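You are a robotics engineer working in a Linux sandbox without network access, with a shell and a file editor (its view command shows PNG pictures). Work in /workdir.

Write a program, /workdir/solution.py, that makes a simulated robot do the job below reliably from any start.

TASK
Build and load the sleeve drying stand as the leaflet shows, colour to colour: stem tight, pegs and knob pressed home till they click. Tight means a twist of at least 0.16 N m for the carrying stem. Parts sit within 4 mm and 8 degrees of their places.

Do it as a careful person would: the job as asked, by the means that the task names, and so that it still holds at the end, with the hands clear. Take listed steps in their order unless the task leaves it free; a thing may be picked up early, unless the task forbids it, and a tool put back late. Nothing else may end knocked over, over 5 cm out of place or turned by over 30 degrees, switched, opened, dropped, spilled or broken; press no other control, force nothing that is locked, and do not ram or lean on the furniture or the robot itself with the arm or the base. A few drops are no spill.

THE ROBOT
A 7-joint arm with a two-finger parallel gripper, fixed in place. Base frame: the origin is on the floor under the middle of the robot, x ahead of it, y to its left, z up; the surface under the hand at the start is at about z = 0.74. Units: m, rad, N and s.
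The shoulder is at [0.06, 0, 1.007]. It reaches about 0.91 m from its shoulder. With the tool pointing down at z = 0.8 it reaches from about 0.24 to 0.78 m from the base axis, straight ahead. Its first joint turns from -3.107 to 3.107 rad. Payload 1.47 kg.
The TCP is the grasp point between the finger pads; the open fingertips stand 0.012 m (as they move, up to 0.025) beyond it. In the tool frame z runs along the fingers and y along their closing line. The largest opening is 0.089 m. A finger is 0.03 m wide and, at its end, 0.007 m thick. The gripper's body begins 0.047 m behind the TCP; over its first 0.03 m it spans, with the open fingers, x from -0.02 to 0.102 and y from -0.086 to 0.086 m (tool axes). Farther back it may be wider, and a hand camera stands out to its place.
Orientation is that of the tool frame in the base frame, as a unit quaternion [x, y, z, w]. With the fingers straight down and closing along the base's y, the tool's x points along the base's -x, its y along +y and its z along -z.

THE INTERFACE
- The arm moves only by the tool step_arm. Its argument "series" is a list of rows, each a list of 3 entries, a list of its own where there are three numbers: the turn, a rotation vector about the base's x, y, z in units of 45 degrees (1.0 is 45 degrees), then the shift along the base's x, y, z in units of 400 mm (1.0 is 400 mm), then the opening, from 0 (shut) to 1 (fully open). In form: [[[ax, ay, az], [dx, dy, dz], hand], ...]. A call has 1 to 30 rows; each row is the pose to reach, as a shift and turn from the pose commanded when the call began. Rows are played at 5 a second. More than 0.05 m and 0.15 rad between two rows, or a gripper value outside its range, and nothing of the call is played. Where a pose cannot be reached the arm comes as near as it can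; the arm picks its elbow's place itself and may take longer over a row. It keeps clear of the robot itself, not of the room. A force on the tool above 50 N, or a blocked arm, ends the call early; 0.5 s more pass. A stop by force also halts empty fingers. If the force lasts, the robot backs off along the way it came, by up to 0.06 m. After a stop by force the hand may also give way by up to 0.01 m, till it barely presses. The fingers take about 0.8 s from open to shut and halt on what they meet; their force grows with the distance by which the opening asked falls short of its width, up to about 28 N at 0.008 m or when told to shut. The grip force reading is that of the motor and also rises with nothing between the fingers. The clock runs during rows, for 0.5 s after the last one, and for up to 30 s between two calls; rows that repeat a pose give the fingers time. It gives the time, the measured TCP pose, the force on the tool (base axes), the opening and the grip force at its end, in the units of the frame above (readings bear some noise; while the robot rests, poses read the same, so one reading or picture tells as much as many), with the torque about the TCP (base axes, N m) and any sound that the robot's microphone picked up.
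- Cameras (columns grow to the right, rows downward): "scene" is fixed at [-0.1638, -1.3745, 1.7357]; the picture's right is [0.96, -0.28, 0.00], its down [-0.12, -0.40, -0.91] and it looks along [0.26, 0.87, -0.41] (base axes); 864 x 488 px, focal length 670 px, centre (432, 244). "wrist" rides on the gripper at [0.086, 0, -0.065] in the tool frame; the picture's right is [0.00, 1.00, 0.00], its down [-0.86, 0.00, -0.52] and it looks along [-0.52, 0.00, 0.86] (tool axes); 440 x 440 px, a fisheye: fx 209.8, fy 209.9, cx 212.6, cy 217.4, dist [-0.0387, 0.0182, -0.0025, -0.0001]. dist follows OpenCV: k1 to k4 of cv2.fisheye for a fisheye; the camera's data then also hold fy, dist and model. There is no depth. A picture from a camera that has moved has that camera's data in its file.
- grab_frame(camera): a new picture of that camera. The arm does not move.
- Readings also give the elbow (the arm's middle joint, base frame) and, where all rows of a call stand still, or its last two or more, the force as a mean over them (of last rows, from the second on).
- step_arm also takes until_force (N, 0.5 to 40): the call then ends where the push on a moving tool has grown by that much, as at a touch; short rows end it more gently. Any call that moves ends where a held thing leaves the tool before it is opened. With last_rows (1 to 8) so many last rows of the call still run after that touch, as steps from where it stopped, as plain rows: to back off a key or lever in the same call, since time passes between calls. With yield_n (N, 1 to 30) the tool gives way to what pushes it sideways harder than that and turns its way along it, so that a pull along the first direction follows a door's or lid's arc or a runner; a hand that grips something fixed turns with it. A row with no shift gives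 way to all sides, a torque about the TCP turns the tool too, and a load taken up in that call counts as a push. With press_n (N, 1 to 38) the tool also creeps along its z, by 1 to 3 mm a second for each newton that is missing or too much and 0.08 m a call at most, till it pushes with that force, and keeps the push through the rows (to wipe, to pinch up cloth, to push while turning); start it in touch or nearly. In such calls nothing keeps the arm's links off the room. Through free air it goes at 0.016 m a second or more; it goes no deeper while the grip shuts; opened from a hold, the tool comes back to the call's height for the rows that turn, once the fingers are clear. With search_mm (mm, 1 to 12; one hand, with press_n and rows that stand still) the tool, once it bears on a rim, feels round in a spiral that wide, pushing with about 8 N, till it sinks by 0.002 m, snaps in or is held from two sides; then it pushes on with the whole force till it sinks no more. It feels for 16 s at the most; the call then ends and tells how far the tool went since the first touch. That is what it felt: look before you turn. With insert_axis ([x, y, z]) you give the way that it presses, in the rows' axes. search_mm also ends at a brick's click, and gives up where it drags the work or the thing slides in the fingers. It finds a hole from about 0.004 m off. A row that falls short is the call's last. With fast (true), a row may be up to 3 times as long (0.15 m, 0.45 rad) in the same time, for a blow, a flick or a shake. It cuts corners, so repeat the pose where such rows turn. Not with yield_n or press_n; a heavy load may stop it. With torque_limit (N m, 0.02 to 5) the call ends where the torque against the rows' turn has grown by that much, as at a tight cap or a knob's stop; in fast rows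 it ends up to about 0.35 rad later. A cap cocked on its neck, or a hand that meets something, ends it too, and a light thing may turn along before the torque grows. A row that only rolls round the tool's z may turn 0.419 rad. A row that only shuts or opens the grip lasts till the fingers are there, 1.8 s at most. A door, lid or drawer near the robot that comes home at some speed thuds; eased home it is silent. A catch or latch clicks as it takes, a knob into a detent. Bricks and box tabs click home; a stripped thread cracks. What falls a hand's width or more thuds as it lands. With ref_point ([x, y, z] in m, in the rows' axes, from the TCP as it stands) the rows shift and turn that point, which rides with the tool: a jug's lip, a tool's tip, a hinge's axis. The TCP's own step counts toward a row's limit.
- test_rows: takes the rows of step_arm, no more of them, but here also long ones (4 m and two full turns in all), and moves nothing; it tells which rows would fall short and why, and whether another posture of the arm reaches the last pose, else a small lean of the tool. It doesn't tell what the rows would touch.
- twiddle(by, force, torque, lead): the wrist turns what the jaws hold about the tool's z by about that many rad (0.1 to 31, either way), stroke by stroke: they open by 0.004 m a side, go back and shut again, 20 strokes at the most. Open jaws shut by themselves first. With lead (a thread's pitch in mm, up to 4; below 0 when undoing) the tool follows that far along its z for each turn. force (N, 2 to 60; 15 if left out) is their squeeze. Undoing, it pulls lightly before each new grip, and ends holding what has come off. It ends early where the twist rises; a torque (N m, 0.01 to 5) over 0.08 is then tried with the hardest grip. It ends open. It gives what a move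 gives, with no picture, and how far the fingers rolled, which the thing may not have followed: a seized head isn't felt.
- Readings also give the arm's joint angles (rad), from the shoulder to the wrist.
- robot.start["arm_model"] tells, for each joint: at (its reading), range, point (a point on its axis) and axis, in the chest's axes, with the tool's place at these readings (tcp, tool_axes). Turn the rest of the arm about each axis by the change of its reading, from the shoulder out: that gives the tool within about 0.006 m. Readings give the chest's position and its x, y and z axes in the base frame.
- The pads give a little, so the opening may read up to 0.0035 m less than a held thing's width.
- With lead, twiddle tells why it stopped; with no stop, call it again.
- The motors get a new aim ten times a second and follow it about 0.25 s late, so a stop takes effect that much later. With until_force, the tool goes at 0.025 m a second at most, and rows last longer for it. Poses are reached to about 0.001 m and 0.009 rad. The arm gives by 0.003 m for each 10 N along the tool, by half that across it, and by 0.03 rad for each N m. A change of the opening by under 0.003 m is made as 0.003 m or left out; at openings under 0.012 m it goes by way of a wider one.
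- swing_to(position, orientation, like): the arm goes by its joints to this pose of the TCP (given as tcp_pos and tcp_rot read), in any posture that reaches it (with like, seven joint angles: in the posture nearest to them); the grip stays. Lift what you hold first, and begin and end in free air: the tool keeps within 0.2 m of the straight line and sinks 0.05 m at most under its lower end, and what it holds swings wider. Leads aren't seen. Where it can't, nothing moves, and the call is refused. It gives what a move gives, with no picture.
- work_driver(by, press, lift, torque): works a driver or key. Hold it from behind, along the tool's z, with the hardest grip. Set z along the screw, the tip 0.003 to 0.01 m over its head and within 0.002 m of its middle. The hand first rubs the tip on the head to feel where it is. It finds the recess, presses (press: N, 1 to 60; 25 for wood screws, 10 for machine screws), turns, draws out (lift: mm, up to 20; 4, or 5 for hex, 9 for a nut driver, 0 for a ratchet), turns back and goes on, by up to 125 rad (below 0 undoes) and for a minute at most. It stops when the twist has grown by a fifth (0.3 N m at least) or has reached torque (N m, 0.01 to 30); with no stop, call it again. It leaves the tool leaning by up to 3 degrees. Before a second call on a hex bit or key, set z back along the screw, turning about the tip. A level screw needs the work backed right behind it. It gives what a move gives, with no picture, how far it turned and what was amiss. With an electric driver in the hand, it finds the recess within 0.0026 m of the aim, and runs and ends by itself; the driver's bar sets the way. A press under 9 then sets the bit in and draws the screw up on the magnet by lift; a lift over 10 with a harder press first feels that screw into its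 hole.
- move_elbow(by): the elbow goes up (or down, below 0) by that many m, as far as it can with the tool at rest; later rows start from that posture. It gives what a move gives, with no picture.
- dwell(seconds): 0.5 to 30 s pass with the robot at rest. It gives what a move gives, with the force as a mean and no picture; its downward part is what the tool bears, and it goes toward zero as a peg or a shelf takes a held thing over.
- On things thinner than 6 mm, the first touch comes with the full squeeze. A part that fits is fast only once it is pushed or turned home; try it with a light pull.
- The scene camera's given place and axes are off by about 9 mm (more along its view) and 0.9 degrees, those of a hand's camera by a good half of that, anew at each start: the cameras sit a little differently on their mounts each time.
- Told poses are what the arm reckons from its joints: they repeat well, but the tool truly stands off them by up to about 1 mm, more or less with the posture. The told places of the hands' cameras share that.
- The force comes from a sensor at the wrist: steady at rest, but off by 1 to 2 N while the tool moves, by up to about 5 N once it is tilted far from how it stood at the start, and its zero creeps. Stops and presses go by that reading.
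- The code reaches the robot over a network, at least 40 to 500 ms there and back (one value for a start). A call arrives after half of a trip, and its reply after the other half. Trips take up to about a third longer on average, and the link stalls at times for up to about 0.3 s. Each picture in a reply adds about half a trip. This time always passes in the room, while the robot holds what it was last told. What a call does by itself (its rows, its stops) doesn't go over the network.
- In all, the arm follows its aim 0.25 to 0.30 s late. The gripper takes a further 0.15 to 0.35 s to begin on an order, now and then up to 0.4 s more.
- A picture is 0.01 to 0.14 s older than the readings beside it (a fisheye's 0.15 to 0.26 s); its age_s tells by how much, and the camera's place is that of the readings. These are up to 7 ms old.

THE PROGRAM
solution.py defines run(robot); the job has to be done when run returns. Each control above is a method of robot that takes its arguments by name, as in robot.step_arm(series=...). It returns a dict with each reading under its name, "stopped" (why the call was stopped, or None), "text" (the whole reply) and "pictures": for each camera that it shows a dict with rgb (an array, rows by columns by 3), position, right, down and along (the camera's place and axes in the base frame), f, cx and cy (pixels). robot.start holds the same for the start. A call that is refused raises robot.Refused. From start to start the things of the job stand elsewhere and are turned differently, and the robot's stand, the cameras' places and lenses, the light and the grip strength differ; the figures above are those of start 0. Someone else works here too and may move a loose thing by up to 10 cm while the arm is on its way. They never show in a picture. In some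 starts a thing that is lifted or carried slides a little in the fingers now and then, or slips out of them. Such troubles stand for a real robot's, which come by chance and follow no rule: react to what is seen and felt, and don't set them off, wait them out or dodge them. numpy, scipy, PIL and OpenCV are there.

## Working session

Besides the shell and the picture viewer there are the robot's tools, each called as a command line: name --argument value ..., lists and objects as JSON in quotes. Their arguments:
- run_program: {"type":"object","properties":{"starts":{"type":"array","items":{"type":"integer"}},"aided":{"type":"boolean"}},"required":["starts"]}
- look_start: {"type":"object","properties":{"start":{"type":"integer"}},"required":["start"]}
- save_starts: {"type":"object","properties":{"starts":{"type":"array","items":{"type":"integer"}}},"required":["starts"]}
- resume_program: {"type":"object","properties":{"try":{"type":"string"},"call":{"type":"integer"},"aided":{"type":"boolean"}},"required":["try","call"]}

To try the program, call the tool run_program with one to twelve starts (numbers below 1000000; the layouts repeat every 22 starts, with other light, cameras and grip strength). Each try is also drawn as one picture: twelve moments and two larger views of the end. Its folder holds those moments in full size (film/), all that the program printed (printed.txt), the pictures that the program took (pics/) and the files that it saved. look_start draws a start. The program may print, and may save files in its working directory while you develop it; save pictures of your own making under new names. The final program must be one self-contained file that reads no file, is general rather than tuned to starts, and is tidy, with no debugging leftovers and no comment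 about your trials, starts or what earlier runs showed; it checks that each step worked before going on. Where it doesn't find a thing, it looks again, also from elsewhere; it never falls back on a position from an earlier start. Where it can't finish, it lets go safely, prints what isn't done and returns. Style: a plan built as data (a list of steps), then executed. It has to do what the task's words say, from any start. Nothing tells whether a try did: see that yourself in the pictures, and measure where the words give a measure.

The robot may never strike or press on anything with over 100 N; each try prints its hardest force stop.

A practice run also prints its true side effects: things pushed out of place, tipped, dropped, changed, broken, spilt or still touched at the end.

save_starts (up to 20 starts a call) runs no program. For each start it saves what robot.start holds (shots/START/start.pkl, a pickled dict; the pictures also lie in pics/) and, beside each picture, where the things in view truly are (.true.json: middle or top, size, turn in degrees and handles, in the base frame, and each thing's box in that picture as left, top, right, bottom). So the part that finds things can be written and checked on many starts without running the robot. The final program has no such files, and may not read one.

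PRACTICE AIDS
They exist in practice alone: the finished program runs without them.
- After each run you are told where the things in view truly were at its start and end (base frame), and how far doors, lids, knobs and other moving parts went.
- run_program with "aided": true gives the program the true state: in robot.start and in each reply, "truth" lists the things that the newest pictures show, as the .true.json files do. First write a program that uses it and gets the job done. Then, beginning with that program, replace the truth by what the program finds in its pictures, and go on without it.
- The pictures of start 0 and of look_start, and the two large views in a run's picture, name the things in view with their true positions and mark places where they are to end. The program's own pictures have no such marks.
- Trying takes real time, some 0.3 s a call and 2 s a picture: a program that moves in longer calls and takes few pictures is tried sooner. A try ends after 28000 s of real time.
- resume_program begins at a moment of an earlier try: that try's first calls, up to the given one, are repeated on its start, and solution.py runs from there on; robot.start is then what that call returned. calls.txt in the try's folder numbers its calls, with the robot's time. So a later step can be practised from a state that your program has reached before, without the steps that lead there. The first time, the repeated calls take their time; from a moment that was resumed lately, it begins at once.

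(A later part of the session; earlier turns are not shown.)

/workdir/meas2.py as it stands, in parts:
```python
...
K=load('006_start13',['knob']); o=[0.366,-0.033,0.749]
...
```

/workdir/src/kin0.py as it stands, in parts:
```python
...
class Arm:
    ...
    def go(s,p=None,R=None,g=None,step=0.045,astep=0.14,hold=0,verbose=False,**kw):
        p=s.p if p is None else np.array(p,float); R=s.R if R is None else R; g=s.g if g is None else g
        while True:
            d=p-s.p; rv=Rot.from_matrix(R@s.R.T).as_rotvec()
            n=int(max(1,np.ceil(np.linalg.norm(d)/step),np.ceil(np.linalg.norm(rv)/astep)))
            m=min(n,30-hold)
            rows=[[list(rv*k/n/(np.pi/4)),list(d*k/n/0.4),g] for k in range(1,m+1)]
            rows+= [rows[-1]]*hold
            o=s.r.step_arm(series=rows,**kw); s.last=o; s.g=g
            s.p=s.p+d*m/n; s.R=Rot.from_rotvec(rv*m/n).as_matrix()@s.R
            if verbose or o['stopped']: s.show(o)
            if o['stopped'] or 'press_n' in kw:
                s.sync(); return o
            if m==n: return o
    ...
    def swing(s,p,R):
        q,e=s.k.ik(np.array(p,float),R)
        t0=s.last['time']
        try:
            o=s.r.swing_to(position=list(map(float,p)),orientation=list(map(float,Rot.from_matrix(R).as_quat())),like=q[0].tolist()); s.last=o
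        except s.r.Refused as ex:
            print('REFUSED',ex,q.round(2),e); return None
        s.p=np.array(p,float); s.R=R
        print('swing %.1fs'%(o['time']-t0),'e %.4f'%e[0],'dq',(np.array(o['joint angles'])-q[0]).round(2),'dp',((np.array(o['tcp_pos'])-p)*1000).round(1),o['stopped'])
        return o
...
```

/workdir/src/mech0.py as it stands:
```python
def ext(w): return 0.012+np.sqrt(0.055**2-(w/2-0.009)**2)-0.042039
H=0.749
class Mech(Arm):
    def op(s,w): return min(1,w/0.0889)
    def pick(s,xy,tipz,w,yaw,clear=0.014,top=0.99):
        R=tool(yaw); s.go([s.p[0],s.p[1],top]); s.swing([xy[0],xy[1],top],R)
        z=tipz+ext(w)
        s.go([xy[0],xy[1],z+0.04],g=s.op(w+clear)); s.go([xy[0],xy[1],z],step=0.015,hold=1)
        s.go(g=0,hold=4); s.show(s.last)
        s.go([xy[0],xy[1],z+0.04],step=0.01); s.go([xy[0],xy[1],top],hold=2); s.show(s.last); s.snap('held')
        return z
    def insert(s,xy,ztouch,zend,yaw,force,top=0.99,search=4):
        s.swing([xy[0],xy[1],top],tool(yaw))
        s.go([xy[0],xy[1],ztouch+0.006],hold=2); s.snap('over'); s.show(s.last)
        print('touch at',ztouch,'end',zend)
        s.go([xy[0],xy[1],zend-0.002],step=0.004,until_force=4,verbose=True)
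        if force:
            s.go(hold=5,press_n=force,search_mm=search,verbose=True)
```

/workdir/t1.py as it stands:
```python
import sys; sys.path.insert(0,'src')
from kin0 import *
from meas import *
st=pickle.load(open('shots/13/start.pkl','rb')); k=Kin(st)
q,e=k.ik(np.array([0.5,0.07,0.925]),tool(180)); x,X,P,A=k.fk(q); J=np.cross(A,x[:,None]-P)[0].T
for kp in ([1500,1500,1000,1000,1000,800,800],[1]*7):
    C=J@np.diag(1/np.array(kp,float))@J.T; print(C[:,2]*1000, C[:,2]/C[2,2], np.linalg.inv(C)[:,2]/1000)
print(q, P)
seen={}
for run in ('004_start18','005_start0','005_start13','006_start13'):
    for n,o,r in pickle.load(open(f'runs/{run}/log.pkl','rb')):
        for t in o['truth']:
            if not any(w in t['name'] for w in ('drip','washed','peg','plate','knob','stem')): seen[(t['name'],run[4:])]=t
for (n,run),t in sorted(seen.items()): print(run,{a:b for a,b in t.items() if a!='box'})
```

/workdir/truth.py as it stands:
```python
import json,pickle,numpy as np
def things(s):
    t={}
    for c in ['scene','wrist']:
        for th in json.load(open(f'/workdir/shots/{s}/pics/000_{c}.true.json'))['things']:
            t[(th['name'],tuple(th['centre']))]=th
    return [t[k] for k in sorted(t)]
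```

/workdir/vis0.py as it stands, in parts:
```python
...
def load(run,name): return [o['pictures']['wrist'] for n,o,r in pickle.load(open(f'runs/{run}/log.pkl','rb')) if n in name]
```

View /workdir/start0/pics/000_scene.png

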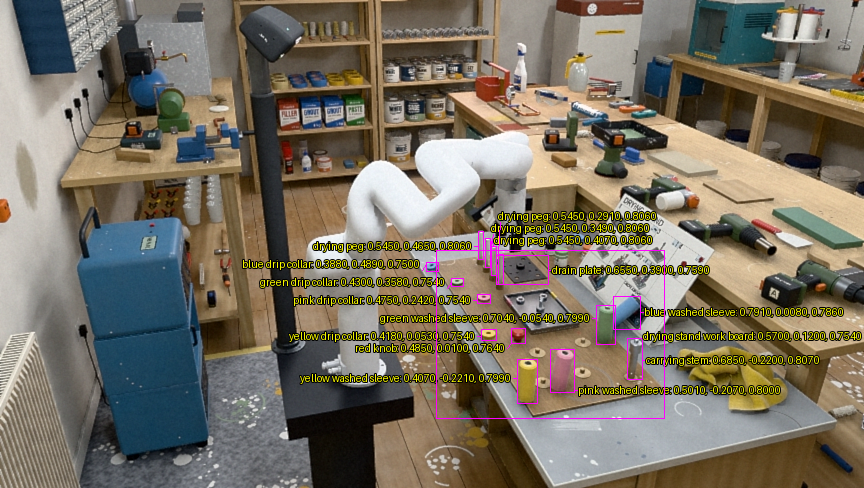

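View /workdir/start0/pics/000_wrist.png

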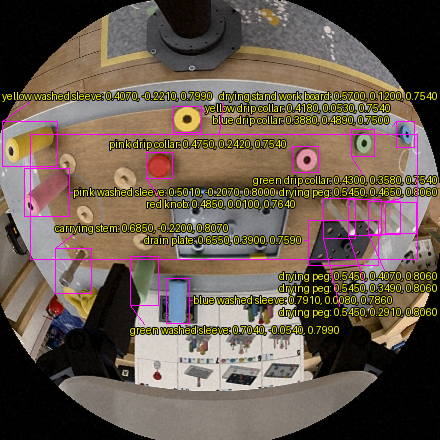

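```bash
cd /workdir; python3 -c "
from truth import *
for t in things(0): print(t)
import pickle
s=pickle.load(open('shots/0/start.pkl','rb'))
print({k:(v if k!='pictures' else list(v)) for k,v in s.items() if k!='text'})
print({k:v for k,v in s['pictures']['wrist'].items() if k!='rgb'})
"; cat solution.py | tail -30
```

```text
{'name': 'blue drip collar', 'centre': [0.388, 0.489, 0.75], 'size': [0.038, 0.038, 0.01], 'yaw': -112.0, 'tilt': 19, 'foot_top_z': [0.738, 0.763], 'box': [396, 121, 414, 147]}
{'name': 'blue washed sleeve', 'centre': [0.791, 0.008, 0.786], 'size': [0.04, 0.038, 0.1], 'yaw': -15.0, 'tilt': 50, 'foot_top_z': [0.737, 0.835], 'box': [166, 278, 189, 323]}
{'name': 'carrying stem', 'centre': [0.685, -0.22, 0.807], 'size': [0.027, 0.027, 0.11], 'yaw': -90.0, 'tilt': 0, 'foot_top_z': [0.752, 0.862], 'box': [55, 248, 91, 293]}
{'name': 'drain plate', 'centre': [0.655, 0.39, 0.759], 'size': [0.168, 0.112, 0.02], 'yaw': -90.0, 'tilt': 0, 'foot_top_z': [0.749, 0.769], 'box': [308, 220, 378, 265]}
{'name': 'drying peg', 'centre': [0.545, 0.291, 0.806], 'size': [0.012, 0.012, 0.115], 'yaw': -90.0, 'tilt': 0, 'foot_top_z': [0.749, 0.864], 'box': [323, 198, 355, 238]}
{'name': 'drying peg', 'centre': [0.545, 0.349, 0.806], 'size': [0.012, 0.012, 0.115], 'yaw': -90.0, 'tilt': 0, 'foot_top_z': [0.749, 0.864], 'box': [348, 199, 381, 235]}
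{'name': 'drying peg', 'centre': [0.545, 0.407, 0.806], 'size': [0.012, 0.012, 0.115], 'yaw': -90.0, 'tilt': 0, 'foot_top_z': [0.749, 0.864], 'box': [368, 201, 400, 234]}
{'name': 'drying peg', 'centre': [0.545, 0.465, 0.806], 'size': [0.012, 0.012, 0.115], 'yaw': -90.0, 'tilt': 0, 'foot_top_z': [0.749, 0.864], 'box': [385, 202, 416, 233]}
{'name': 'drying stand work board', 'centre': [0.57, 0.12, 0.754], 'size': [0.8, 0.34, 0.029], 'yaw': -90.0, 'tilt': 0, 'foot_top_z': [0.74, 0.769], 'box': [30, 134, 417, 259]}
{'name': 'green drip collar', 'centre': [0.43, 0.358, 0.754], 'size': [0.038, 0.038, 0.01], 'yaw': -136.0, 'tilt': 0, 'foot_top_z': [0.749, 0.759], 'box': [351, 129, 374, 156]}
{'name': 'green washed sleeve', 'centre': [0.704, -0.054, 0.799], 'size': [0.04, 0.038, 0.1], 'yaw': -122.0, 'tilt': 0, 'foot_top_z': [0.749, 0.849], 'box': [130, 256, 158, 305]}
{'name': 'pink drip collar', 'centre': [0.475, 0.242, 0.754], 'size': [0.038, 0.038, 0.01], 'yaw': -15.0, 'tilt': 0, 'foot_top_z': [0.749, 0.759], 'box': [293, 146, 318, 172]}
{'name': 'pink washed sleeve', 'centre': [0.501, -0.207, 0.8], 'size': [0.04, 0.038, 0.1], 'yaw': 60.0, 'tilt': 5, 'foot_top_z': [0.749, 0.852], 'box': [24, 168, 69, 216]}
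{'name': 'red knob', 'centre': [0.485, 0.01, 0.764], 'size': [0.036, 0.036, 0.031], 'yaw': 144.0, 'tilt': 0, 'foot_top_z': [0.749, 0.78], 'box': [146, 152, 172, 178]}
{'name': 'yellow drip collar', 'centre': [0.418, 0.053, 0.754], 'size': [0.038, 0.038, 0.01], 'yaw': -24.0, 'tilt': 0, 'foot_top_z': [0.749, 0.759], 'box': [173, 106, 201, 132]}
{'name': 'yellow washed sleeve', 'centre': [0.407, -0.221, 0.799], 'size': [0.04, 0.038, 0.1], 'yaw': -104.0, 'tilt': 0, 'foot_top_z': [0.749, 0.849], 'box': [2, 121, 57, 166]}
{'stopped': None, 'time': 0.0, 'tcp_pos': [0.4777, 0.0926, 1.0082], 'tcp_rot': [0.0, 1.0, 0.0, 0.0], 'contact_force': [0.0, 0.0, 0.0], 'ft_torque': [0.0, 0.0, 0.0], 'grip_width': 0.0888, 'grasp_force': 0.2, 'joint angles': [1.656, -0.586, -1.178, 2.066, -0.55, 1.36, -2.468], 'elbow': [0.1209, -0.1409, 1.2621], 'chest position': [0.0001, -0.0001, 1.0071], 'chest axes': [[1.0, -0.0002, 0.0], [0.0002, 1.0, 0.0], [0.0, 0.0, 1.0]], 'pictures': ['scene', 'wrist'], 'arm_model': {'at': [1.65579, -0.58626, -1.17792, 2.0663, -0.55065, 1.35996, -2.4672], 'range': [[-3.05433, 3.05433], [-2.02458, 2.05949], [-3.05433, 3.05433], [-0.05236, 3.15905], [-3.05433, 3.05433], [-1.65806, 3.10669], [-3.05433, 3.05433]], 'point': [[0.06, 0.0, 0.0], [0.06, 0.0, 0.0], [0.0737, -0.1615, 0.2441], [0.1207, -0.1407, 0.2552], [0.4183, 0.0454, 0.248], [0.4183, 0.0454, 0.248], [0.4777, 0.0928, 0.151]], 'axis': [[0.0, 0.0, 1.0], [-0.9964, -0.0848, 0.0], [0.0469, -0.5512, 0.833], [-0.4468, 0.7343, 0.5111], [0.7637, 0.6106, -0.2097], [-0.6246, 0.781, -0.0006], [0.0, -0.0008, -1.0]], 'slides': [False, False, False, False, False, False, False], 'tcp': [0.4777, 0.0927, 0.0012], 'tool_axes': [[-1.0, -0.0001, 0.0], [-0.0001, 1.0, -0.0008], [0.0, -0.0008, -1.0]]}}
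{'position': array([0.3914, 0.0924, 1.073 ]), 'right': array([ 2.e-03,  1.e+00, -8.e-04]), 'down': array([ 0.8554, -0.0012,  0.5179]), 'along': array([ 0.5179, -0.0017, -0.8554]), 'f': 209.8, 'cx': 212.6, 'cy': 217.4, 'fy': 209.9, 'dist': array([-0.0387,  0.0182, -0.0025, -0.0001]), 'model': 'fisheye', 'age_s': 0.227}
        s.swing([xy[0],xy[1],top],tool(yaw))
        s.go([xy[0],xy[1],ztouch+0.006],hold=2); s.snap('over'); s.show(s.last)
        print('touch at',ztouch,'end',zend)
        s.go([xy[0],xy[1],zend-0.002],step=0.004,until_force=4,verbose=True)
        if force:
            s.go(hold=5,press_n=force,search_mm=search,verbose=True)
def run(robot):
    r=robot.dwell(seconds=0.5); st=dict(robot.start); st.update(r)
    class RB:
        start=st; Refused=robot.Refused
        def __getattr__(s,n): return getattr(robot,n)
    a=Mech(RB()); a.g=0.45
    def rep(): print([(t['name'][-5:],t['centre'],t['yaw']) for t in a.snap('after')['truth'] if t['name'][-4:] in ('stem','late','foot')])
    def sh():
        l=a.last; print('p',l['tcp_pos'],'yaw %.2f'%np.degrees(Rot.from_quat(l['tcp_rot']).as_euler('xyz')[2]),'F',l['contact_force'],l.get('mean force'),'T',l['ft_torque'],l.get('heard'),(l['stopped'] or '')[:60])
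    a.show=lambda o:None
    p=a.p.copy()
    a.go([0.5,0.07,0.96]); a.swing([0.5,0.07,0.96],tool(180)); a.go(g=0,hold=4)
    a.go([0.5,0.07,0.91],step=0.004,until_force=3); sh(); p0=a.p.copy()
    for name,d,kw in (('straight',[0,0,-1],{}),('slant.3',[-0.3,-0.05,-1],{}),('slant.5',[-0.5,-0.08,-1],{}),('yield',[0,0,-1],dict(yield_n=2))):
        print(name)
        for k in range(3):
            a.go(a.p+np.array(d)*0.004,step=0.002,hold=2,**kw); sh()
        a.go(p0+[0,0,0.003]); rep(); a.go(p0)
    a.go([0.5,0.07,0.96],g=0.45); a.go([0.5,0.07,0.8895],step=0.01); a.go(g=0,hold=4); sh()
    for lim in (0.1,0.16,0.2,0.25,0.3,0.4,0.5,0.7):
        R=a.R
        a.go(R=rot([0,0,1],-0.3)@a.R,astep=0.015,torque_limit=lim); print(lim); sh(); rep()
        a.go(g=0.45,hold=3); a.go(R=R); a.go(g=0,hold=4)
    a.save()
```

```bash
cd /workdir; python3 -c "
import pickle,cv2,numpy as np
L=pickle.load(open('runs/005_start0/log.pkl','rb'))
ims=[o['pictures']['wrist']['rgb'][...,::-1] for n,o,r in L if n=='survey']
cv2.imwrite('v/a.png',np.vstack([np.hstack(ims[:4]),np.hstack(ims[4:8])]))
for n,o,r in L: print(n,np.round(r['tcp_pos'],3),np.round(r['tcp_rot'],2))
for run in ['007_start13','008_start13','009_start13','010_start13']:
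    L=pickle.load(open(f'runs/{run}/log.pkl','rb')); print(run,[n for n,o,r in L])
"
```

```text
Traceback (most recent call last):
  File "<string>", line 5, in <module>
    cv2.imwrite('v/a.png',np.vstack([np.hstack(ims[:4]),np.hstack(ims[4:8])]))
                          ~~~~~~~~~^^^^^^^^^^^^^^^^^^^^^^^^^^^^^^^^^^^^^^^^^^
ValueError: all the input array dimensions except for the concatenation axis must match exactly, but along dimension 1, the array at index 0 has size 1760 and the array at index 1 has size 880
```

View /workdir/v/a.png

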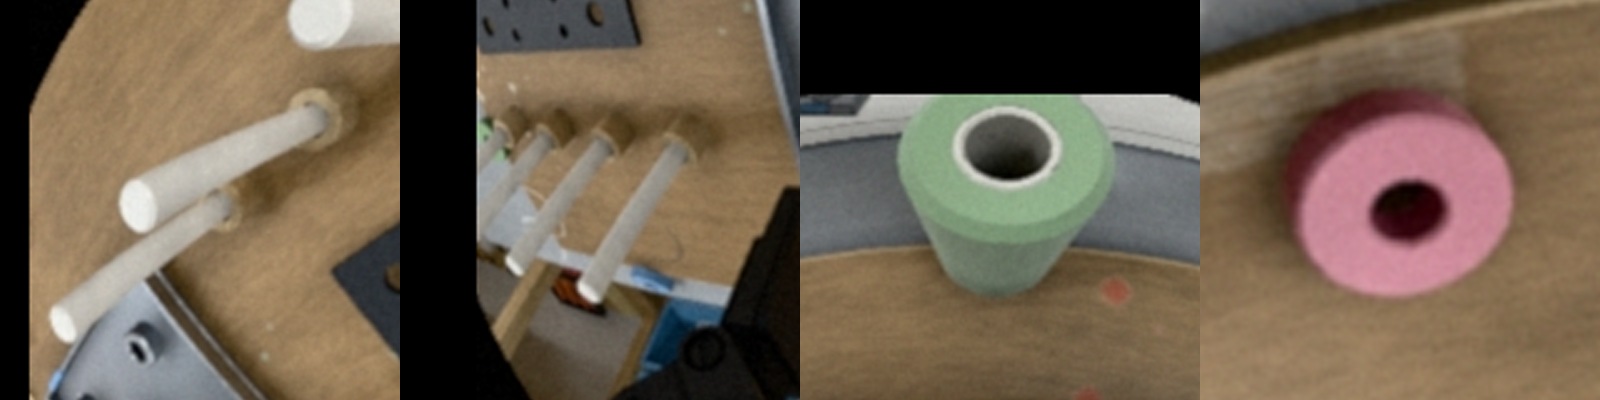

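```bash
cd /workdir; cat > mont.py <<'E'
import pickle,cv2,numpy as np,sys
def mont(ims,cols=4,out='v/a.png'):
    ims=list(ims)
    while len(ims)%cols: ims.append(0*ims[0])
    cv2.imwrite(out,np.vstack([np.hstack(ims[i:i+cols]) for i in range(0,len(ims),cols)]))
E
python3 -c "
from mont import *
L=pickle.load(open('runs/005_start0/log.pkl','rb'))
mont([o['pictures']['wrist']['rgb'][...,::-1] for n,o,r in L if n=='survey'],3)
for n,o,r in L: print(n,np.round(r['tcp_pos'],3),np.round(r['tcp_rot'],2))
ims=[]
for run in ['007_start13','008_start13','009_start13','010_start13']:
    L=pickle.load(open(f'runs/{run}/log.pkl','rb')); print(run,[n for n,o,r in L])
    ims+=[o['pictures']['wrist']['rgb'][...,::-1] for n,o,r in L if n in('held','over') and 'wrist' in o['pictures']]
mont(ims[:16],4,'v/b.png')
"
```

```text
tray [0.568 0.102 1.023] [-0.26  0.97  0.    0.  ]
tray [0.6   0.101 0.976] [-0.71  0.71  0.   -0.  ]
tray [0.606 0.114 0.948] [ 0.92 -0.38 -0.    0.  ]
tray [0.609 0.12  0.948] [ 1.  0. -0. -0.]
tray [0.558 0.12  0.924] [0.99 0.   0.13 0.  ]
tray [0.601 0.121 0.929] [0.92 0.38 0.   0.  ]
tray [0.6   0.122 0.929] [ 0.71  0.71  0.   -0.  ]
tray [0.6   0.199 0.941] [ 0.7   0.7  -0.12  0.12]
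tray [0.599 0.12  0.929] [0.26 0.97 0.   0.  ]
tray [0.532 0.159 0.942] [ 0.25  0.95 -0.05  0.17]
survey [ 0.54  -0.212  1.004] [0.57 0.82 0.   0.  ]
survey [ 0.575 -0.226  1.004] [ 0.97  0.26  0.   -0.  ]
survey [ 0.54  -0.032  1.004] [0.57 0.82 0.   0.  ]
survey [ 0.576 -0.045  1.004] [ 0.97  0.26 -0.   -0.  ]
survey [0.54  0.348 1.004] [0.57 0.82 0.   0.  ]
survey [0.576 0.305 1.004] [ 0.97 -0.26 -0.    0.  ]
hand [ 0.349 -0.45   1.15 ] [ 0.  1. -0. -0.]
hand [ 0.35 -0.45  1.15] [ 0.71 -0.71 -0.   -0.  ]
hand [ 0.35 -0.45  1.15] [1. 0. 0. 0.]
hand [ 0.35 -0.45  1.15] [ 1. -0.  0. -0.]
hand [ 0.35 -0.45  1.15] [ 0.71 -0.71  0.    0.  ]
007_start13 ['held', 'over', 'after', 'held', 'over', 'after', 'after', 'after']
008_start13 ['x', 'held', 'over', 'after', 'held', 'over', 'after', 'held', 'over', 'after', 'held', 'over', 'after', 'held', 'over', 'after']
009_start13 ['after', 'after', 'held', 'over', 'after', 'after', 'held', 'over', 'after', 'after', 'after']
010_start13 ['after', 'after', 'after', 'after', 'after', 'after', 'after', 'after', 'after', 'after', 'after', 'after']
```

View /workdir/v/a.png

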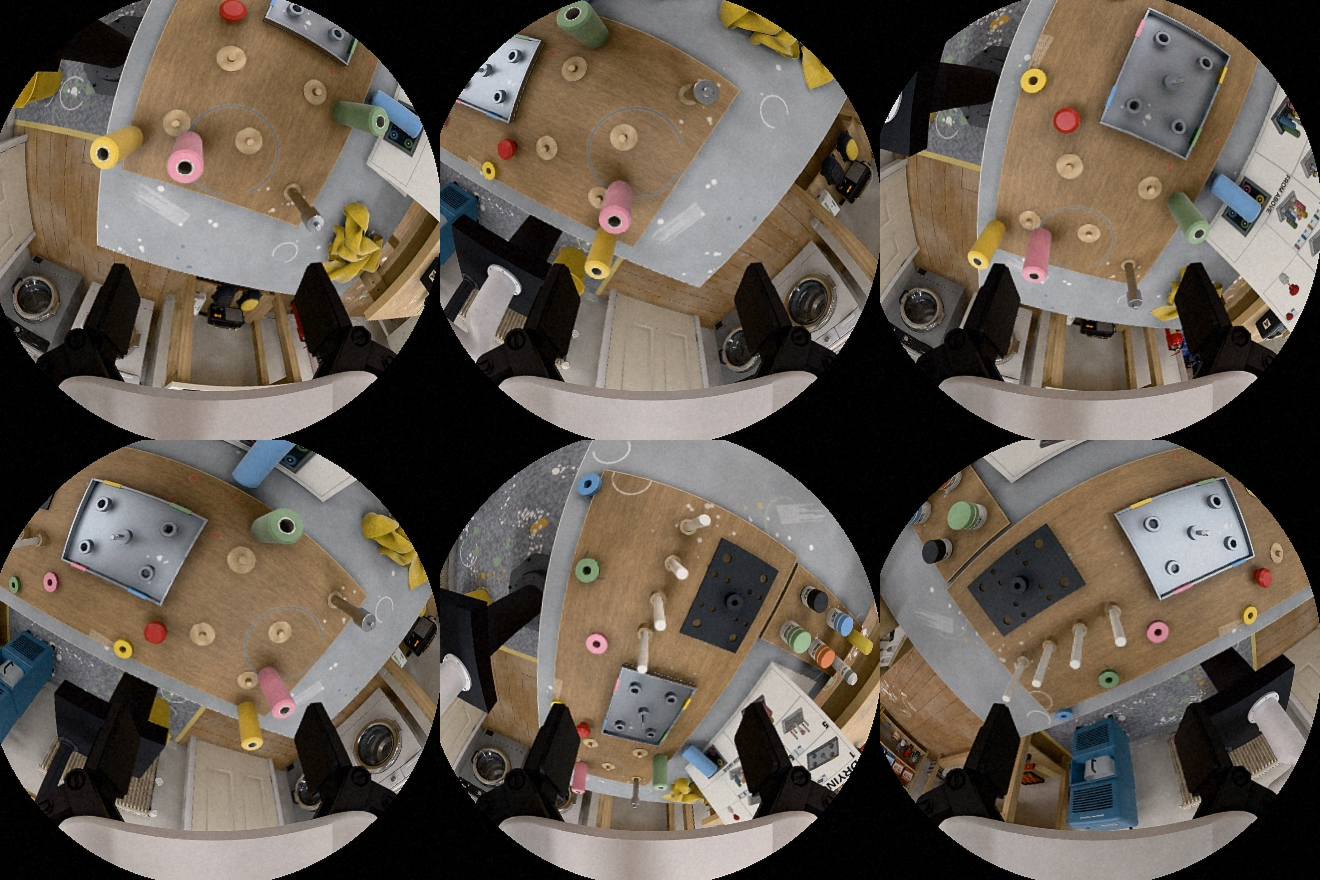

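View /workdir/v/b.png

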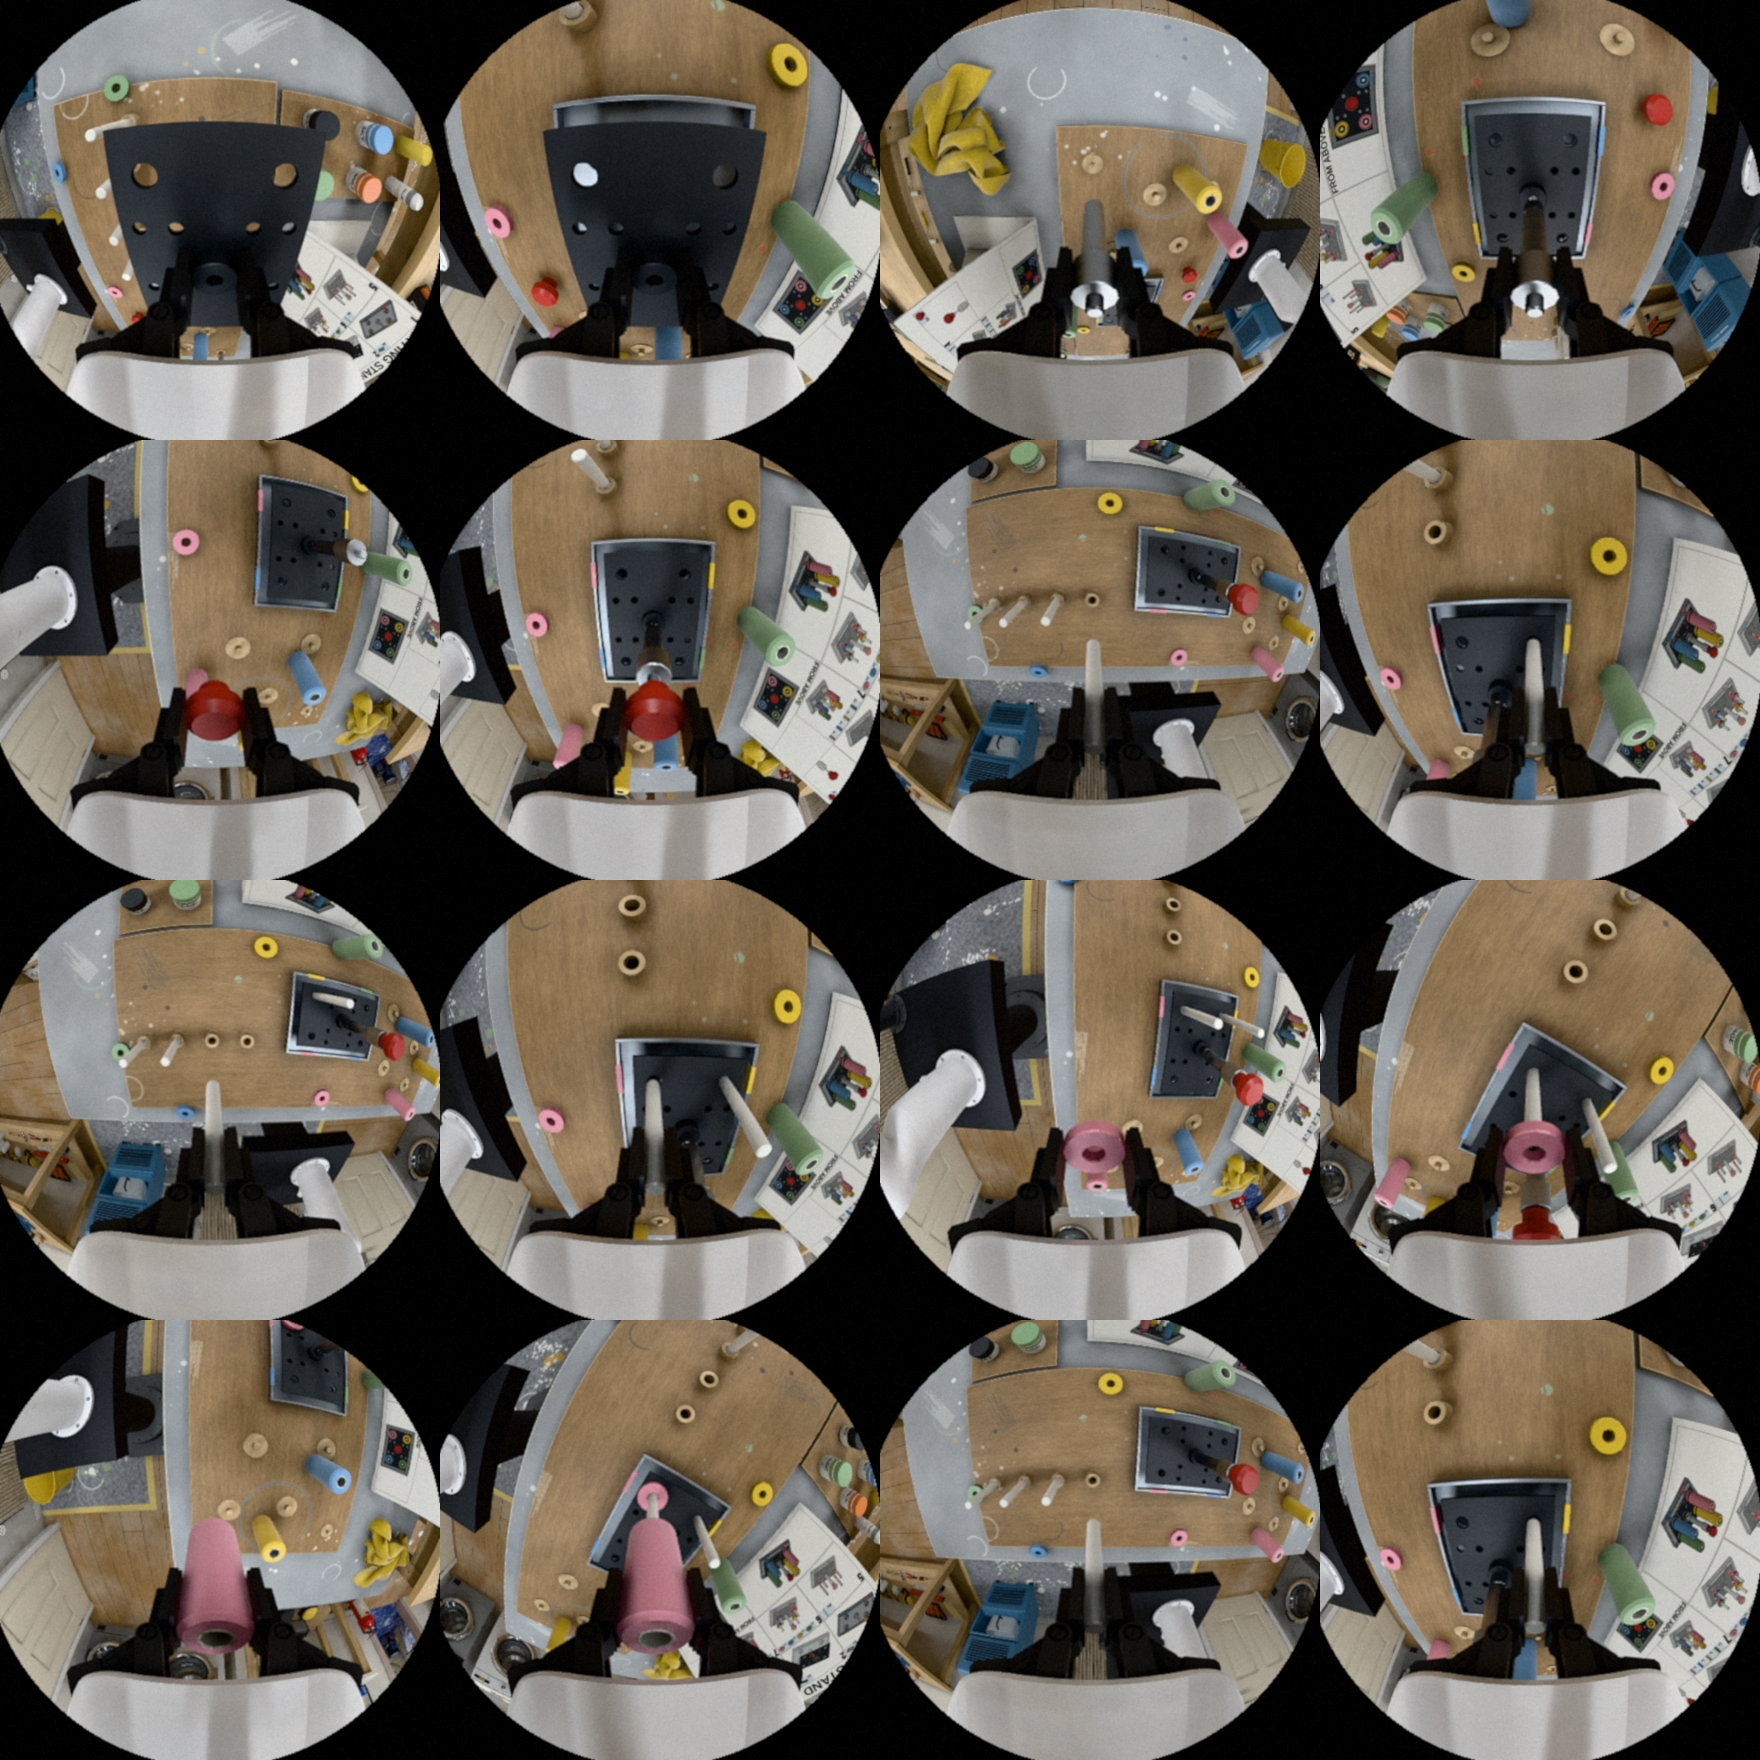

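```bash
cd /workdir; mkdir -p old; mv cal0.py cal1.py hand.py lib0.py meas.py meas2.py t1.py t2.py vis0.py th13.npy old/; mv src/kin0.py src/mech0.py old/
cat > src/a_geometry.py <<'E'
"""Builds and loads the sleeve drying stand.

The wrist camera surveys the work board and calibrates itself on the wood grain. Shape models
of the parts are fitted to its pictures. The leaflet's steps are listed as data and then
executed: each part is looked at again, picked with a collision-checked grip, measured in the
fingers, put on its seat, fastened and checked.
"""
from dataclasses import dataclass, field
from itertools import product

import cv2
import numpy as np
from numpy.linalg import inv, norm
from scipy.optimize import least_squares
from scipy.spatial.transform import Rotation

MM = 0.001
DEG = np.pi / 180
X, Y, Z = np.eye(3)
TABLE_Z = 0.74


class Trouble(Exception):
    """An attempt did not work; the message tells why."""


# ------------------------------------------------------------------------------- geometry

def unit(v):
    return v / (norm(v, axis=-1, keepdims=True) + 1e-12)


def pose(shift=(0, 0, 0), turn=(0, 0, 0)):
    """4 x 4 poses from shifts and rotation vectors."""
    shift, turn = np.broadcast_arrays(np.asarray(shift, float), np.asarray(turn, float))
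    out = np.zeros(shift.shape[:-1] + (4, 4))
    matrices = Rotation.from_rotvec(turn.reshape(-1, 3).copy()).as_matrix()
    out[..., :3, :3] = matrices.reshape(shift.shape + (3,))
    out[..., :3, 3] = shift
    out[..., 3, 3] = 1
    return out


def spin(axis, angles):
    return pose(turn=np.multiply.outer(angles, axis))


def place_of(frame):
    return frame[..., :3, 3]


def axis_of(frame):
    return frame[..., :3, 2]


def apply(frame, points):
    return points @ np.swapaxes(frame[..., :3, :3], -1, -2) + frame[..., None, :3, 3]


def nudged(frame, shift=(0, 0, 0), turn=(0, 0, 0)):
    """The frame shifted, and turned about its own origin, both in the outer axes."""
    return pose(place_of(frame) + shift, turn) @ pose(-place_of(frame)) @ frame


def turn_between(start, end):
    return Rotation.from_matrix(end[..., :3, :3] @ np.swapaxes(start[..., :3, :3], -1, -2)).as_rotvec()


def angle_between(a, b):
    return np.arccos(np.clip((unit(a) * unit(b)).sum(-1), -1, 1))


def steps(low, high, spacing):
    return np.linspace(low, high, int(np.ceil(abs(high - low) / spacing)) + 1)


def grid(*axes):
    return np.stack(np.meshgrid(*axes, indexing="ij"), -1)


def circle(count):
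    angles = np.arange(count) * 2 * np.pi / count
    return np.c_[np.cos(angles), np.sin(angles), np.zeros(count)]


@dataclass
class Solid:
    """A box, or a cylinder round its z axis, given by its middle and half sizes."""
    frame: np.ndarray
    half: np.ndarray
    round: bool = False

    def at(self, frame):
        return Solid(frame @ self.frame, self.half, self.round)

    def local(self, points):
        return (points - place_of(self.frame)) @ self.frame[:3, :3]

    def distance(self, points):
        x, y, z = np.moveaxis(np.abs(self.local(points)), -1, 0)
        if self.round:
            gaps = np.array([np.hypot(x, y) - self.half[0], z - self.half[2]])
        else:
            gaps = np.array([x - self.half[0], y - self.half[1], z - self.half[2]])
        return np.sqrt((np.maximum(gaps, 0) ** 2).sum(0)) + np.minimum(gaps.max(0), 0)

    def hides(self, eye, points, grow):
        """Which sight lines from the eye to the points cross the solid, grown by so much."""
        start, half = self.local(eye), self.half + grow
        ray = self.local(points) - start + 1e-12
        ends = np.array([(-half - start) / ray, (half - start) / ray])
        enter, leave = ends.min(0), ends.max(0)
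        if self.round:
            a, b = (ray[..., :2] ** 2).sum(-1), ray[..., :2] @ start[:2]
            root = np.sqrt(np.maximum(b * b - a * (start[:2] @ start[:2] - half[0] ** 2), 0))
            enter[..., :2], leave[..., :2] = ((-b - root) / a)[..., None], ((root - b) / a)[..., None]
        return np.maximum(enter.max(-1), 0) < np.minimum(leave.min(-1), 1)

    def skin(self, spacing):
        """Points spread over the surface."""
        cells = grid(*(steps(-1, 1, spacing / half) for half in self.half)).reshape(-1, 3)
        cells = cells[np.abs(cells).max(1) > 0.999]
        if self.round:
            cells[:, :2] = unit(cells[:, :2]) * np.abs(cells[:, :2]).max(1, keepdims=True)
        return apply(self.frame, cells * self.half)


def box(x, y, z):
    """A box from its spans in mm."""
    low, high = np.sort([x, y, z]).T * MM
    return Solid(pose((low + high) / 2), (high - low) / 2)


def drum(radius, low, high, x=0, y=0):
    """An upright cylinder from measures in mm."""
    solid = box((x - radius, x + radius), (y - radius, y + radius), (low, high))
    solid.round = True
    return solid


def clearance(solids, points):
    """Each point's distance to the nearest solid; exact up to 5 cm."""
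    flat = points.reshape(-1, 3)
    low, high = flat.min(0) - 0.05, flat.max(0) + 0.05
    nearest = np.full(points.shape[:-1], 0.05)
    for solid in solids:
        reach = np.abs(solid.frame[:3, :3]) @ solid.half
        if (place_of(solid.frame) + reach > low).all() and (place_of(solid.frame) - reach < high).all():
            nearest = np.minimum(nearest, solid.distance(points))
    return nearest


E
cat > src/b_arm.py <<'E'
# ------------------------------------------------------------------------------- the robot

FULL_OPENING = 0.0889
POINTING_DOWN = spin(Y, np.pi)
GAZE = np.array([-np.sin(20 * DEG), 0, np.cos(20 * DEG)])    # middle of the wrist camera's free view
EYE = np.array([0.086, 0, -0.065])
HAND_BODY = [box((-21, 21), (-52, 52), (-85, -47)), box((-37, 37), (-52, 52), (-150, -85)),
             box((-55, -33), (-25, 25), (-115, -77))]
CAMERA_BODY = [box((80, 110), (-15, 15), (-93, -61)), box((37, 95), (-7, 7), (-125, -85))]


def fingertip(width):
    """How far the fingertips stand beyond the TCP; they swing on 55 mm links."""
    return np.sqrt(0.055 ** 2 - (width / 2 - 0.009) ** 2) - 0.03004


def fingers(width):
    """Solids in the tool frame: the two fingertips, the two fingers, the two linkages."""
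    y, z = width / 2 / MM, fingertip(width) / MM
    shapes = [(15, (y, y + 7), (z - 12, z)), (15, (y, y + 14), (z - 42, z - 12)),
              (17, (y + 8, y + 42), (-70, z - 42))]
    return [box((-x, x), np.multiply(span, side), length) for x, span, length in shapes for side in (1, -1)]


def hand_skin(width):
    """Points on the hand, each with the gap that it should keep."""
    solids = fingers(width) + HAND_BODY + CAMERA_BODY
    spacing = [7, 7, 9, 9] + [14] * (len(solids) - 4)
    gaps = [0, 0, 1, 1, 4, 4, 4] + [8] * (len(solids) - 7)
    clouds = [solid.skin(s * MM) for solid, s in zip(solids, spacing)]
    return np.vstack(clouds), np.repeat(gaps, [len(cloud) for cloud in clouds]) * MM


class Kinematics:
    def __init__(self, start):
        model, chest = start["arm_model"], np.array(start["chest position"])
        self.zero = np.array(model["at"])
        self.low, self.high = np.array(model["range"]).T + [[0.2], [-0.2]]
        self.points = np.array(model["point"]) + chest
        self.axes = unit(np.array(model["axis"]))
        self.tool = pose(np.array(model["tcp"]) + chest,
                         Rotation.from_matrix(np.transpose(model["tool_axes"])).as_rotvec())
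        self.shoulder = self.points[0]

    def forward(self, joints):
        """Tool poses, and each joint's place and axis, for rows of joint angles."""
        frame, places, axes = np.tile(np.eye(4), (len(joints), 1, 1)), [], []
        for point, axis, angles in zip(self.points, self.axes, (joints - self.zero).T):
            places.append(frame[:, :3, :3] @ point + place_of(frame))
            axes.append(frame[:, :3, :3] @ axis)
            frame = frame @ pose(point, np.outer(angles, axis)) @ pose(-point)
        return frame @ self.tool, np.stack(places, 1), np.stack(axes, 1)

    def solve(self, tools, joints=None):
        """Joint angles for tool poses, elbow up unless started elsewhere, and which are reached."""
        if joints is None:
            wrist = place_of(tools) - 0.25 * axis_of(tools) - self.shoulder
            joints = np.tile([0, 0.2, 0, 1.7, 0, 1.2, 0], (len(tools), 1))
            joints[:, 0] = np.arctan2(wrist[:, 1], wrist[:, 0])
            rest = inv(self.forward(joints)[0]) @ tools
            joints[:, 6] = np.arctan2(rest[:, 1, 0] - rest[:, 0, 1], rest[:, 0, 0] + rest[:, 1, 1])
        for _ in range(30):
            now, places, axes = self.forward(joints)
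            error = np.hstack([place_of(tools) - place_of(now), 0.3 * turn_between(now, tools)])
            if np.abs(error).max() < 0.1 * MM:
                break
            rates = np.concatenate([np.cross(axes, place_of(now)[:, None] - places), 0.3 * axes], 2)
            damped = np.swapaxes(rates, 1, 2) @ rates + 1e-4 * np.eye(6)
            change = (rates @ np.linalg.solve(damped, error[..., None]))[..., 0]
            change /= np.maximum(1, np.abs(change).max(1, keepdims=True) / 0.3)
            joints = np.clip(joints + change, self.low, self.high)
        return joints, (norm(error, axis=1) < 0.5 * MM) & (joints[:, 3] > 0.45)

    def arm_clearance(self, solids, joints):
        """Gap between the solids and the wrist and forearm."""
        tools, places, _ = self.forward(joints)
        flange = place_of(tools) - 0.19 * axis_of(tools)
        shares = np.linspace(0, 1, 6)[:, None, None]
        line = [a + shares * (b - a) for a, b in ((flange, places[:, 5]), (places[:, 5], places[:, 3]))]
        grown = [Solid(s.frame, s.half + 0.06, s.round) for s in solids]
        return clearance(grown, np.vstack(line)).min(0)


class Arm:
    """Moves the robot and keeps its newest readings."""

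    def __init__(self, robot):
        self.robot = robot
        self.kinematics = Kinematics(robot.start)
        self.reading = robot.start
        self.opening = 1.0
        self.clicked = False

    @property
    def tool(self):
        return pose(self.reading["tcp_pos"], Rotation.from_quat(self.reading["tcp_rot"]).as_rotvec())

    @property
    def joints(self):
        return np.array(self.reading["joint angles"])

    @property
    def width(self):
        return max(self.reading["grip_width"], 0)

    def call(self, control, **arguments):
        """Calls a control; returns why it stopped, or None."""
        try:
            self.reading = getattr(self.robot, control)(**arguments)
        except self.robot.Refused as refusal:
            raise Trouble(f"{control} was refused: {refusal}") from None
        self.clicked |= any(word in str(self.reading.get("heard")) for word in ("snap", "click"))
        return self.reading["stopped"]

    def play(self, turns, shifts, **options):
        series = [[(turn / (45 * DEG)).tolist(), (shift / 0.4).tolist(), self.opening]
                  for turn, shift in zip(turns, shifts)]
        return self.call("step_arm", series=series, **options)

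    def move(self, goal, stride=0.03, **options):
        """A straight move, eased at both ends."""
        shift, turn = place_of(goal) - place_of(self.tool), turn_between(self.tool, goal)
        count = int(min(30, max(norm(shift) / stride, norm(turn) / 0.09) + 2))
        shares = (1 - np.cos(np.linspace(0, np.pi, count + 1)[1:, None])) / 2
        return self.play(shares * turn, shares * shift, **options)

    def feel(self, shift, force, stride=0.004):
        """Goes slowly by the shift; tells whether a push of that force ended it."""
        count = int(min(30, norm(shift) / stride + 1))
        shares = np.linspace(0, 1, count + 1)[1:, None]
        return bool(self.play(np.zeros((count, 3)), shares * shift, until_force=force))

    def stand(self, rows, **options):
        return self.play(np.zeros((rows, 3)), np.zeros((rows, 3)), **options)

    def set_opening(self, width):
        self.opening = float(np.clip(width / FULL_OPENING, 0, 1))
        self.stand(3)

    def swing(self, goal, joints):
        return self.call("swing_to", position=place_of(goal).tolist(), like=joints.tolist(),
                         orientation=Rotation.from_matrix(goal[:3, :3]).as_quat().tolist())

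    def picture(self):
        self.call("dwell", seconds=0.5)
        return self.robot.grab_frame(camera="wrist")["pictures"]["wrist"]


def viewpoints(target, bearing, slant, distance):
    """Tool poses from which the camera sees the target, from that bearing and slant."""
    turned = spin(Z, bearing - np.pi) @ spin(Y, 20 * DEG - slant) @ POINTING_DOWN
    return pose(target) @ turned @ pose(-EYE - np.multiply.outer(distance, GAZE))


E
cat > src/x_survey.py <<'E'
import pickle
def run(robot):
    a=Arm(robot); log=[]; K=a.kinematics
    def snap(name):
        a.call('dwell',seconds=0.5); o=robot.grab_frame(camera='wrist'); log.append((name,o['pictures']['wrist'],dict(a.reading,pictures=None),o.get('truth')))
    log.append(('start',robot.start['pictures']['wrist'],dict(robot.start,pictures=None),robot.start['truth']))
    c=np.array([t for t in robot.start['truth'] if 'board' in t['name']][0]['centre']); c[2]=0.749
    for dy,b,s in SURVEY:
        best=None
        for db in (0,20,-20,40,-40,60,-60,90,-90):
            for d in (0.33,0.36,0.4):
                T=viewpoints(c+[0.03,dy,0],(b+db)*DEG,s*DEG,d)
                q,ok=K.solve(T[None])
                if ok[0] and apply(T,hand_skin(0.088)[0])[:,2].min()>0.95: best=T;break
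            if best is not None: break
        if best is None: print('skip',dy,b,s); continue
        t0=a.reading['time']
        try: r=a.swing(best,q[0])
        except Trouble as e: print(e); continue
        snap('survey')
        if db or r or abs(a.joints-q[0]).max()>0.15: print(dy,b,s,db,d,r,(a.joints-q[0]).round(2))
    print('time',a.reading['time'])
    pickle.dump(log,open('log.pkl','wb'))
SURVEY=[(0.1,140,35),(0.3,130,20),(0.3,60,20),(0.1,80,40),(-0.1,30,15),(-0.3,90,35),(-0.3,150,5),(-0.3,220,25),(-0.3,290,20),(-0.1,220,35),(0.1,320,20),(0.3,270,35),(0.3,210,5)]
E
cat src/a_geometry.py src/b_arm.py src/x_survey.py > solution.py
python3 - <<'E'
import pickle,time
from solution import *
from truth import things
for s in (0,11,15,13):
    st=pickle.load(open(f'shots/{s}/start.pkl','rb')); K=Kinematics(st)
    c=np.array([t for t in things(s) if 'board' in t['name']][0]['centre']); c[2]=0.749
    T=np.array([viewpoints(c+[0.03,dy,0],b*DEG,sl*DEG,0.33) for dy,b,sl in SURVEY]); t=time.time()
    q,ok=K.solve(T); print(s,st['tcp_pos'],c,ok.astype(int),time.time()-t)
print(np.c_[place_of(T),apply(T,hand_skin(0.088)[0])[...,2].min(1),q].round(2)); print(len(hand_skin(0.04)[0]))
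E
```

```text
0 [0.4777, 0.0926, 1.0082] [0.57  0.12  0.749] [1 0 0 0 1 1 0 1 1 1 1 1 0] 0.012366771697998047
11 [0.4573, -0.0731, 1.0105] [0.57  0.22  0.749] [1 0 0 0 1 1 1 1 1 1 1 1 0] 0.011528491973876953
15 [0.3706, 0.2779, 1.0842] [0.57  0.17  0.749] [1 0 0 0 1 1 0 1 1 1 1 1 0] 0.012577533721923828Traceback (most recent call last):
  File "<stdin>", line 6, in <module>
IndexError: list index out of range
```

```bash
cd /workdir; python3 - <<'E'
import pickle,time
from solution import *
from mont import mont
ims=[]
for s in range(24):
    st=pickle.load(open(f'shots/{s}/start.pkl','rb')); ims.append(cv2.resize(st['pictures']['wrist']['rgb'][...,::-1],(290,290),interpolation=cv2.INTER_AREA))
mont(ims,6)
st=pickle.load(open(f'shots/0/start.pkl','rb')); K=Kinematics(st); c=np.array([0.57,0.12,0.749])
T=np.array([viewpoints(c+[0.03,dy,0],b*DEG,sl*DEG,0.33) for dy,b,sl in SURVEY]); q,ok=K.solve(T)
np.set_printoptions(suppress=True,linewidth=200)
print(np.c_[SURVEY,ok,place_of(T),apply(T,hand_skin(0.088)[0])[...,2].min(1),q].round(2)); print(len(hand_skin(0.04)[0]))
E
```

```text
[[  0.1  140.    35.     1.     0.53   0.28   0.98   0.96   0.67   0.2   -0.05   1.79  -0.27   1.1   -1.7 ]
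 [  0.3  130.    20.     0.     0.58   0.44   0.99   0.98   0.7    1.03   0.     0.4   -0.     1.71  -1.57]
 [  0.3   60.    20.     0.     0.61   0.44   0.99   0.98   0.67   0.98   0.     0.5   -0.     1.64  -0.37]
 [  0.1   80.    40.     0.     0.62   0.33   0.97   0.95   0.68   1.02  -0.21   0.5   -0.08   1.86  -0.86]
 [ -0.1   30.    15.     1.     0.6    0.02   1.     0.98   0.02   0.18   0.01   1.76   0.04   1.13  -0.52]
 [ -0.3   90.    35.     1.     0.6   -0.09   0.98   0.96  -0.02   0.23  -0.05   1.74  -0.27   1.17  -1.53]
 [ -0.3  150.     5.     0.     0.63  -0.2    0.99   0.98  -0.46   0.87   0.29   0.67  -0.16   1.88  -2.85]
 [ -0.3  220.    25.     1.     0.56  -0.21   0.99   0.98  -0.44   0.21   0.01   1.72   0.08   1.17   1.99]
 [ -0.3  290.    20.     1.     0.61  -0.21   0.99   0.98  -0.36   0.39   0.     1.46  -0.     1.3    0.86]
 [ -0.1  220.    35.     1.     0.53  -0.04   0.98   0.96  -0.19  -0.12   0.03   2.19   0.25   0.91   2.14]
 [  0.1  320.    20.     1.     0.62   0.2    0.99   0.98   0.35   0.43   0.     1.4   -0.     1.32   1.05]
 [  0.3  270.    35.     1.     0.6    0.33   0.98   0.96   0.44   0.46   0.04   1.43   0.23   1.13   1.96]
 [  0.3  210.     5.     0.     0.63   0.44   0.99   0.98   0.62   1.     0.07   0.5   -0.02   1.84  -2.85]]
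852
```

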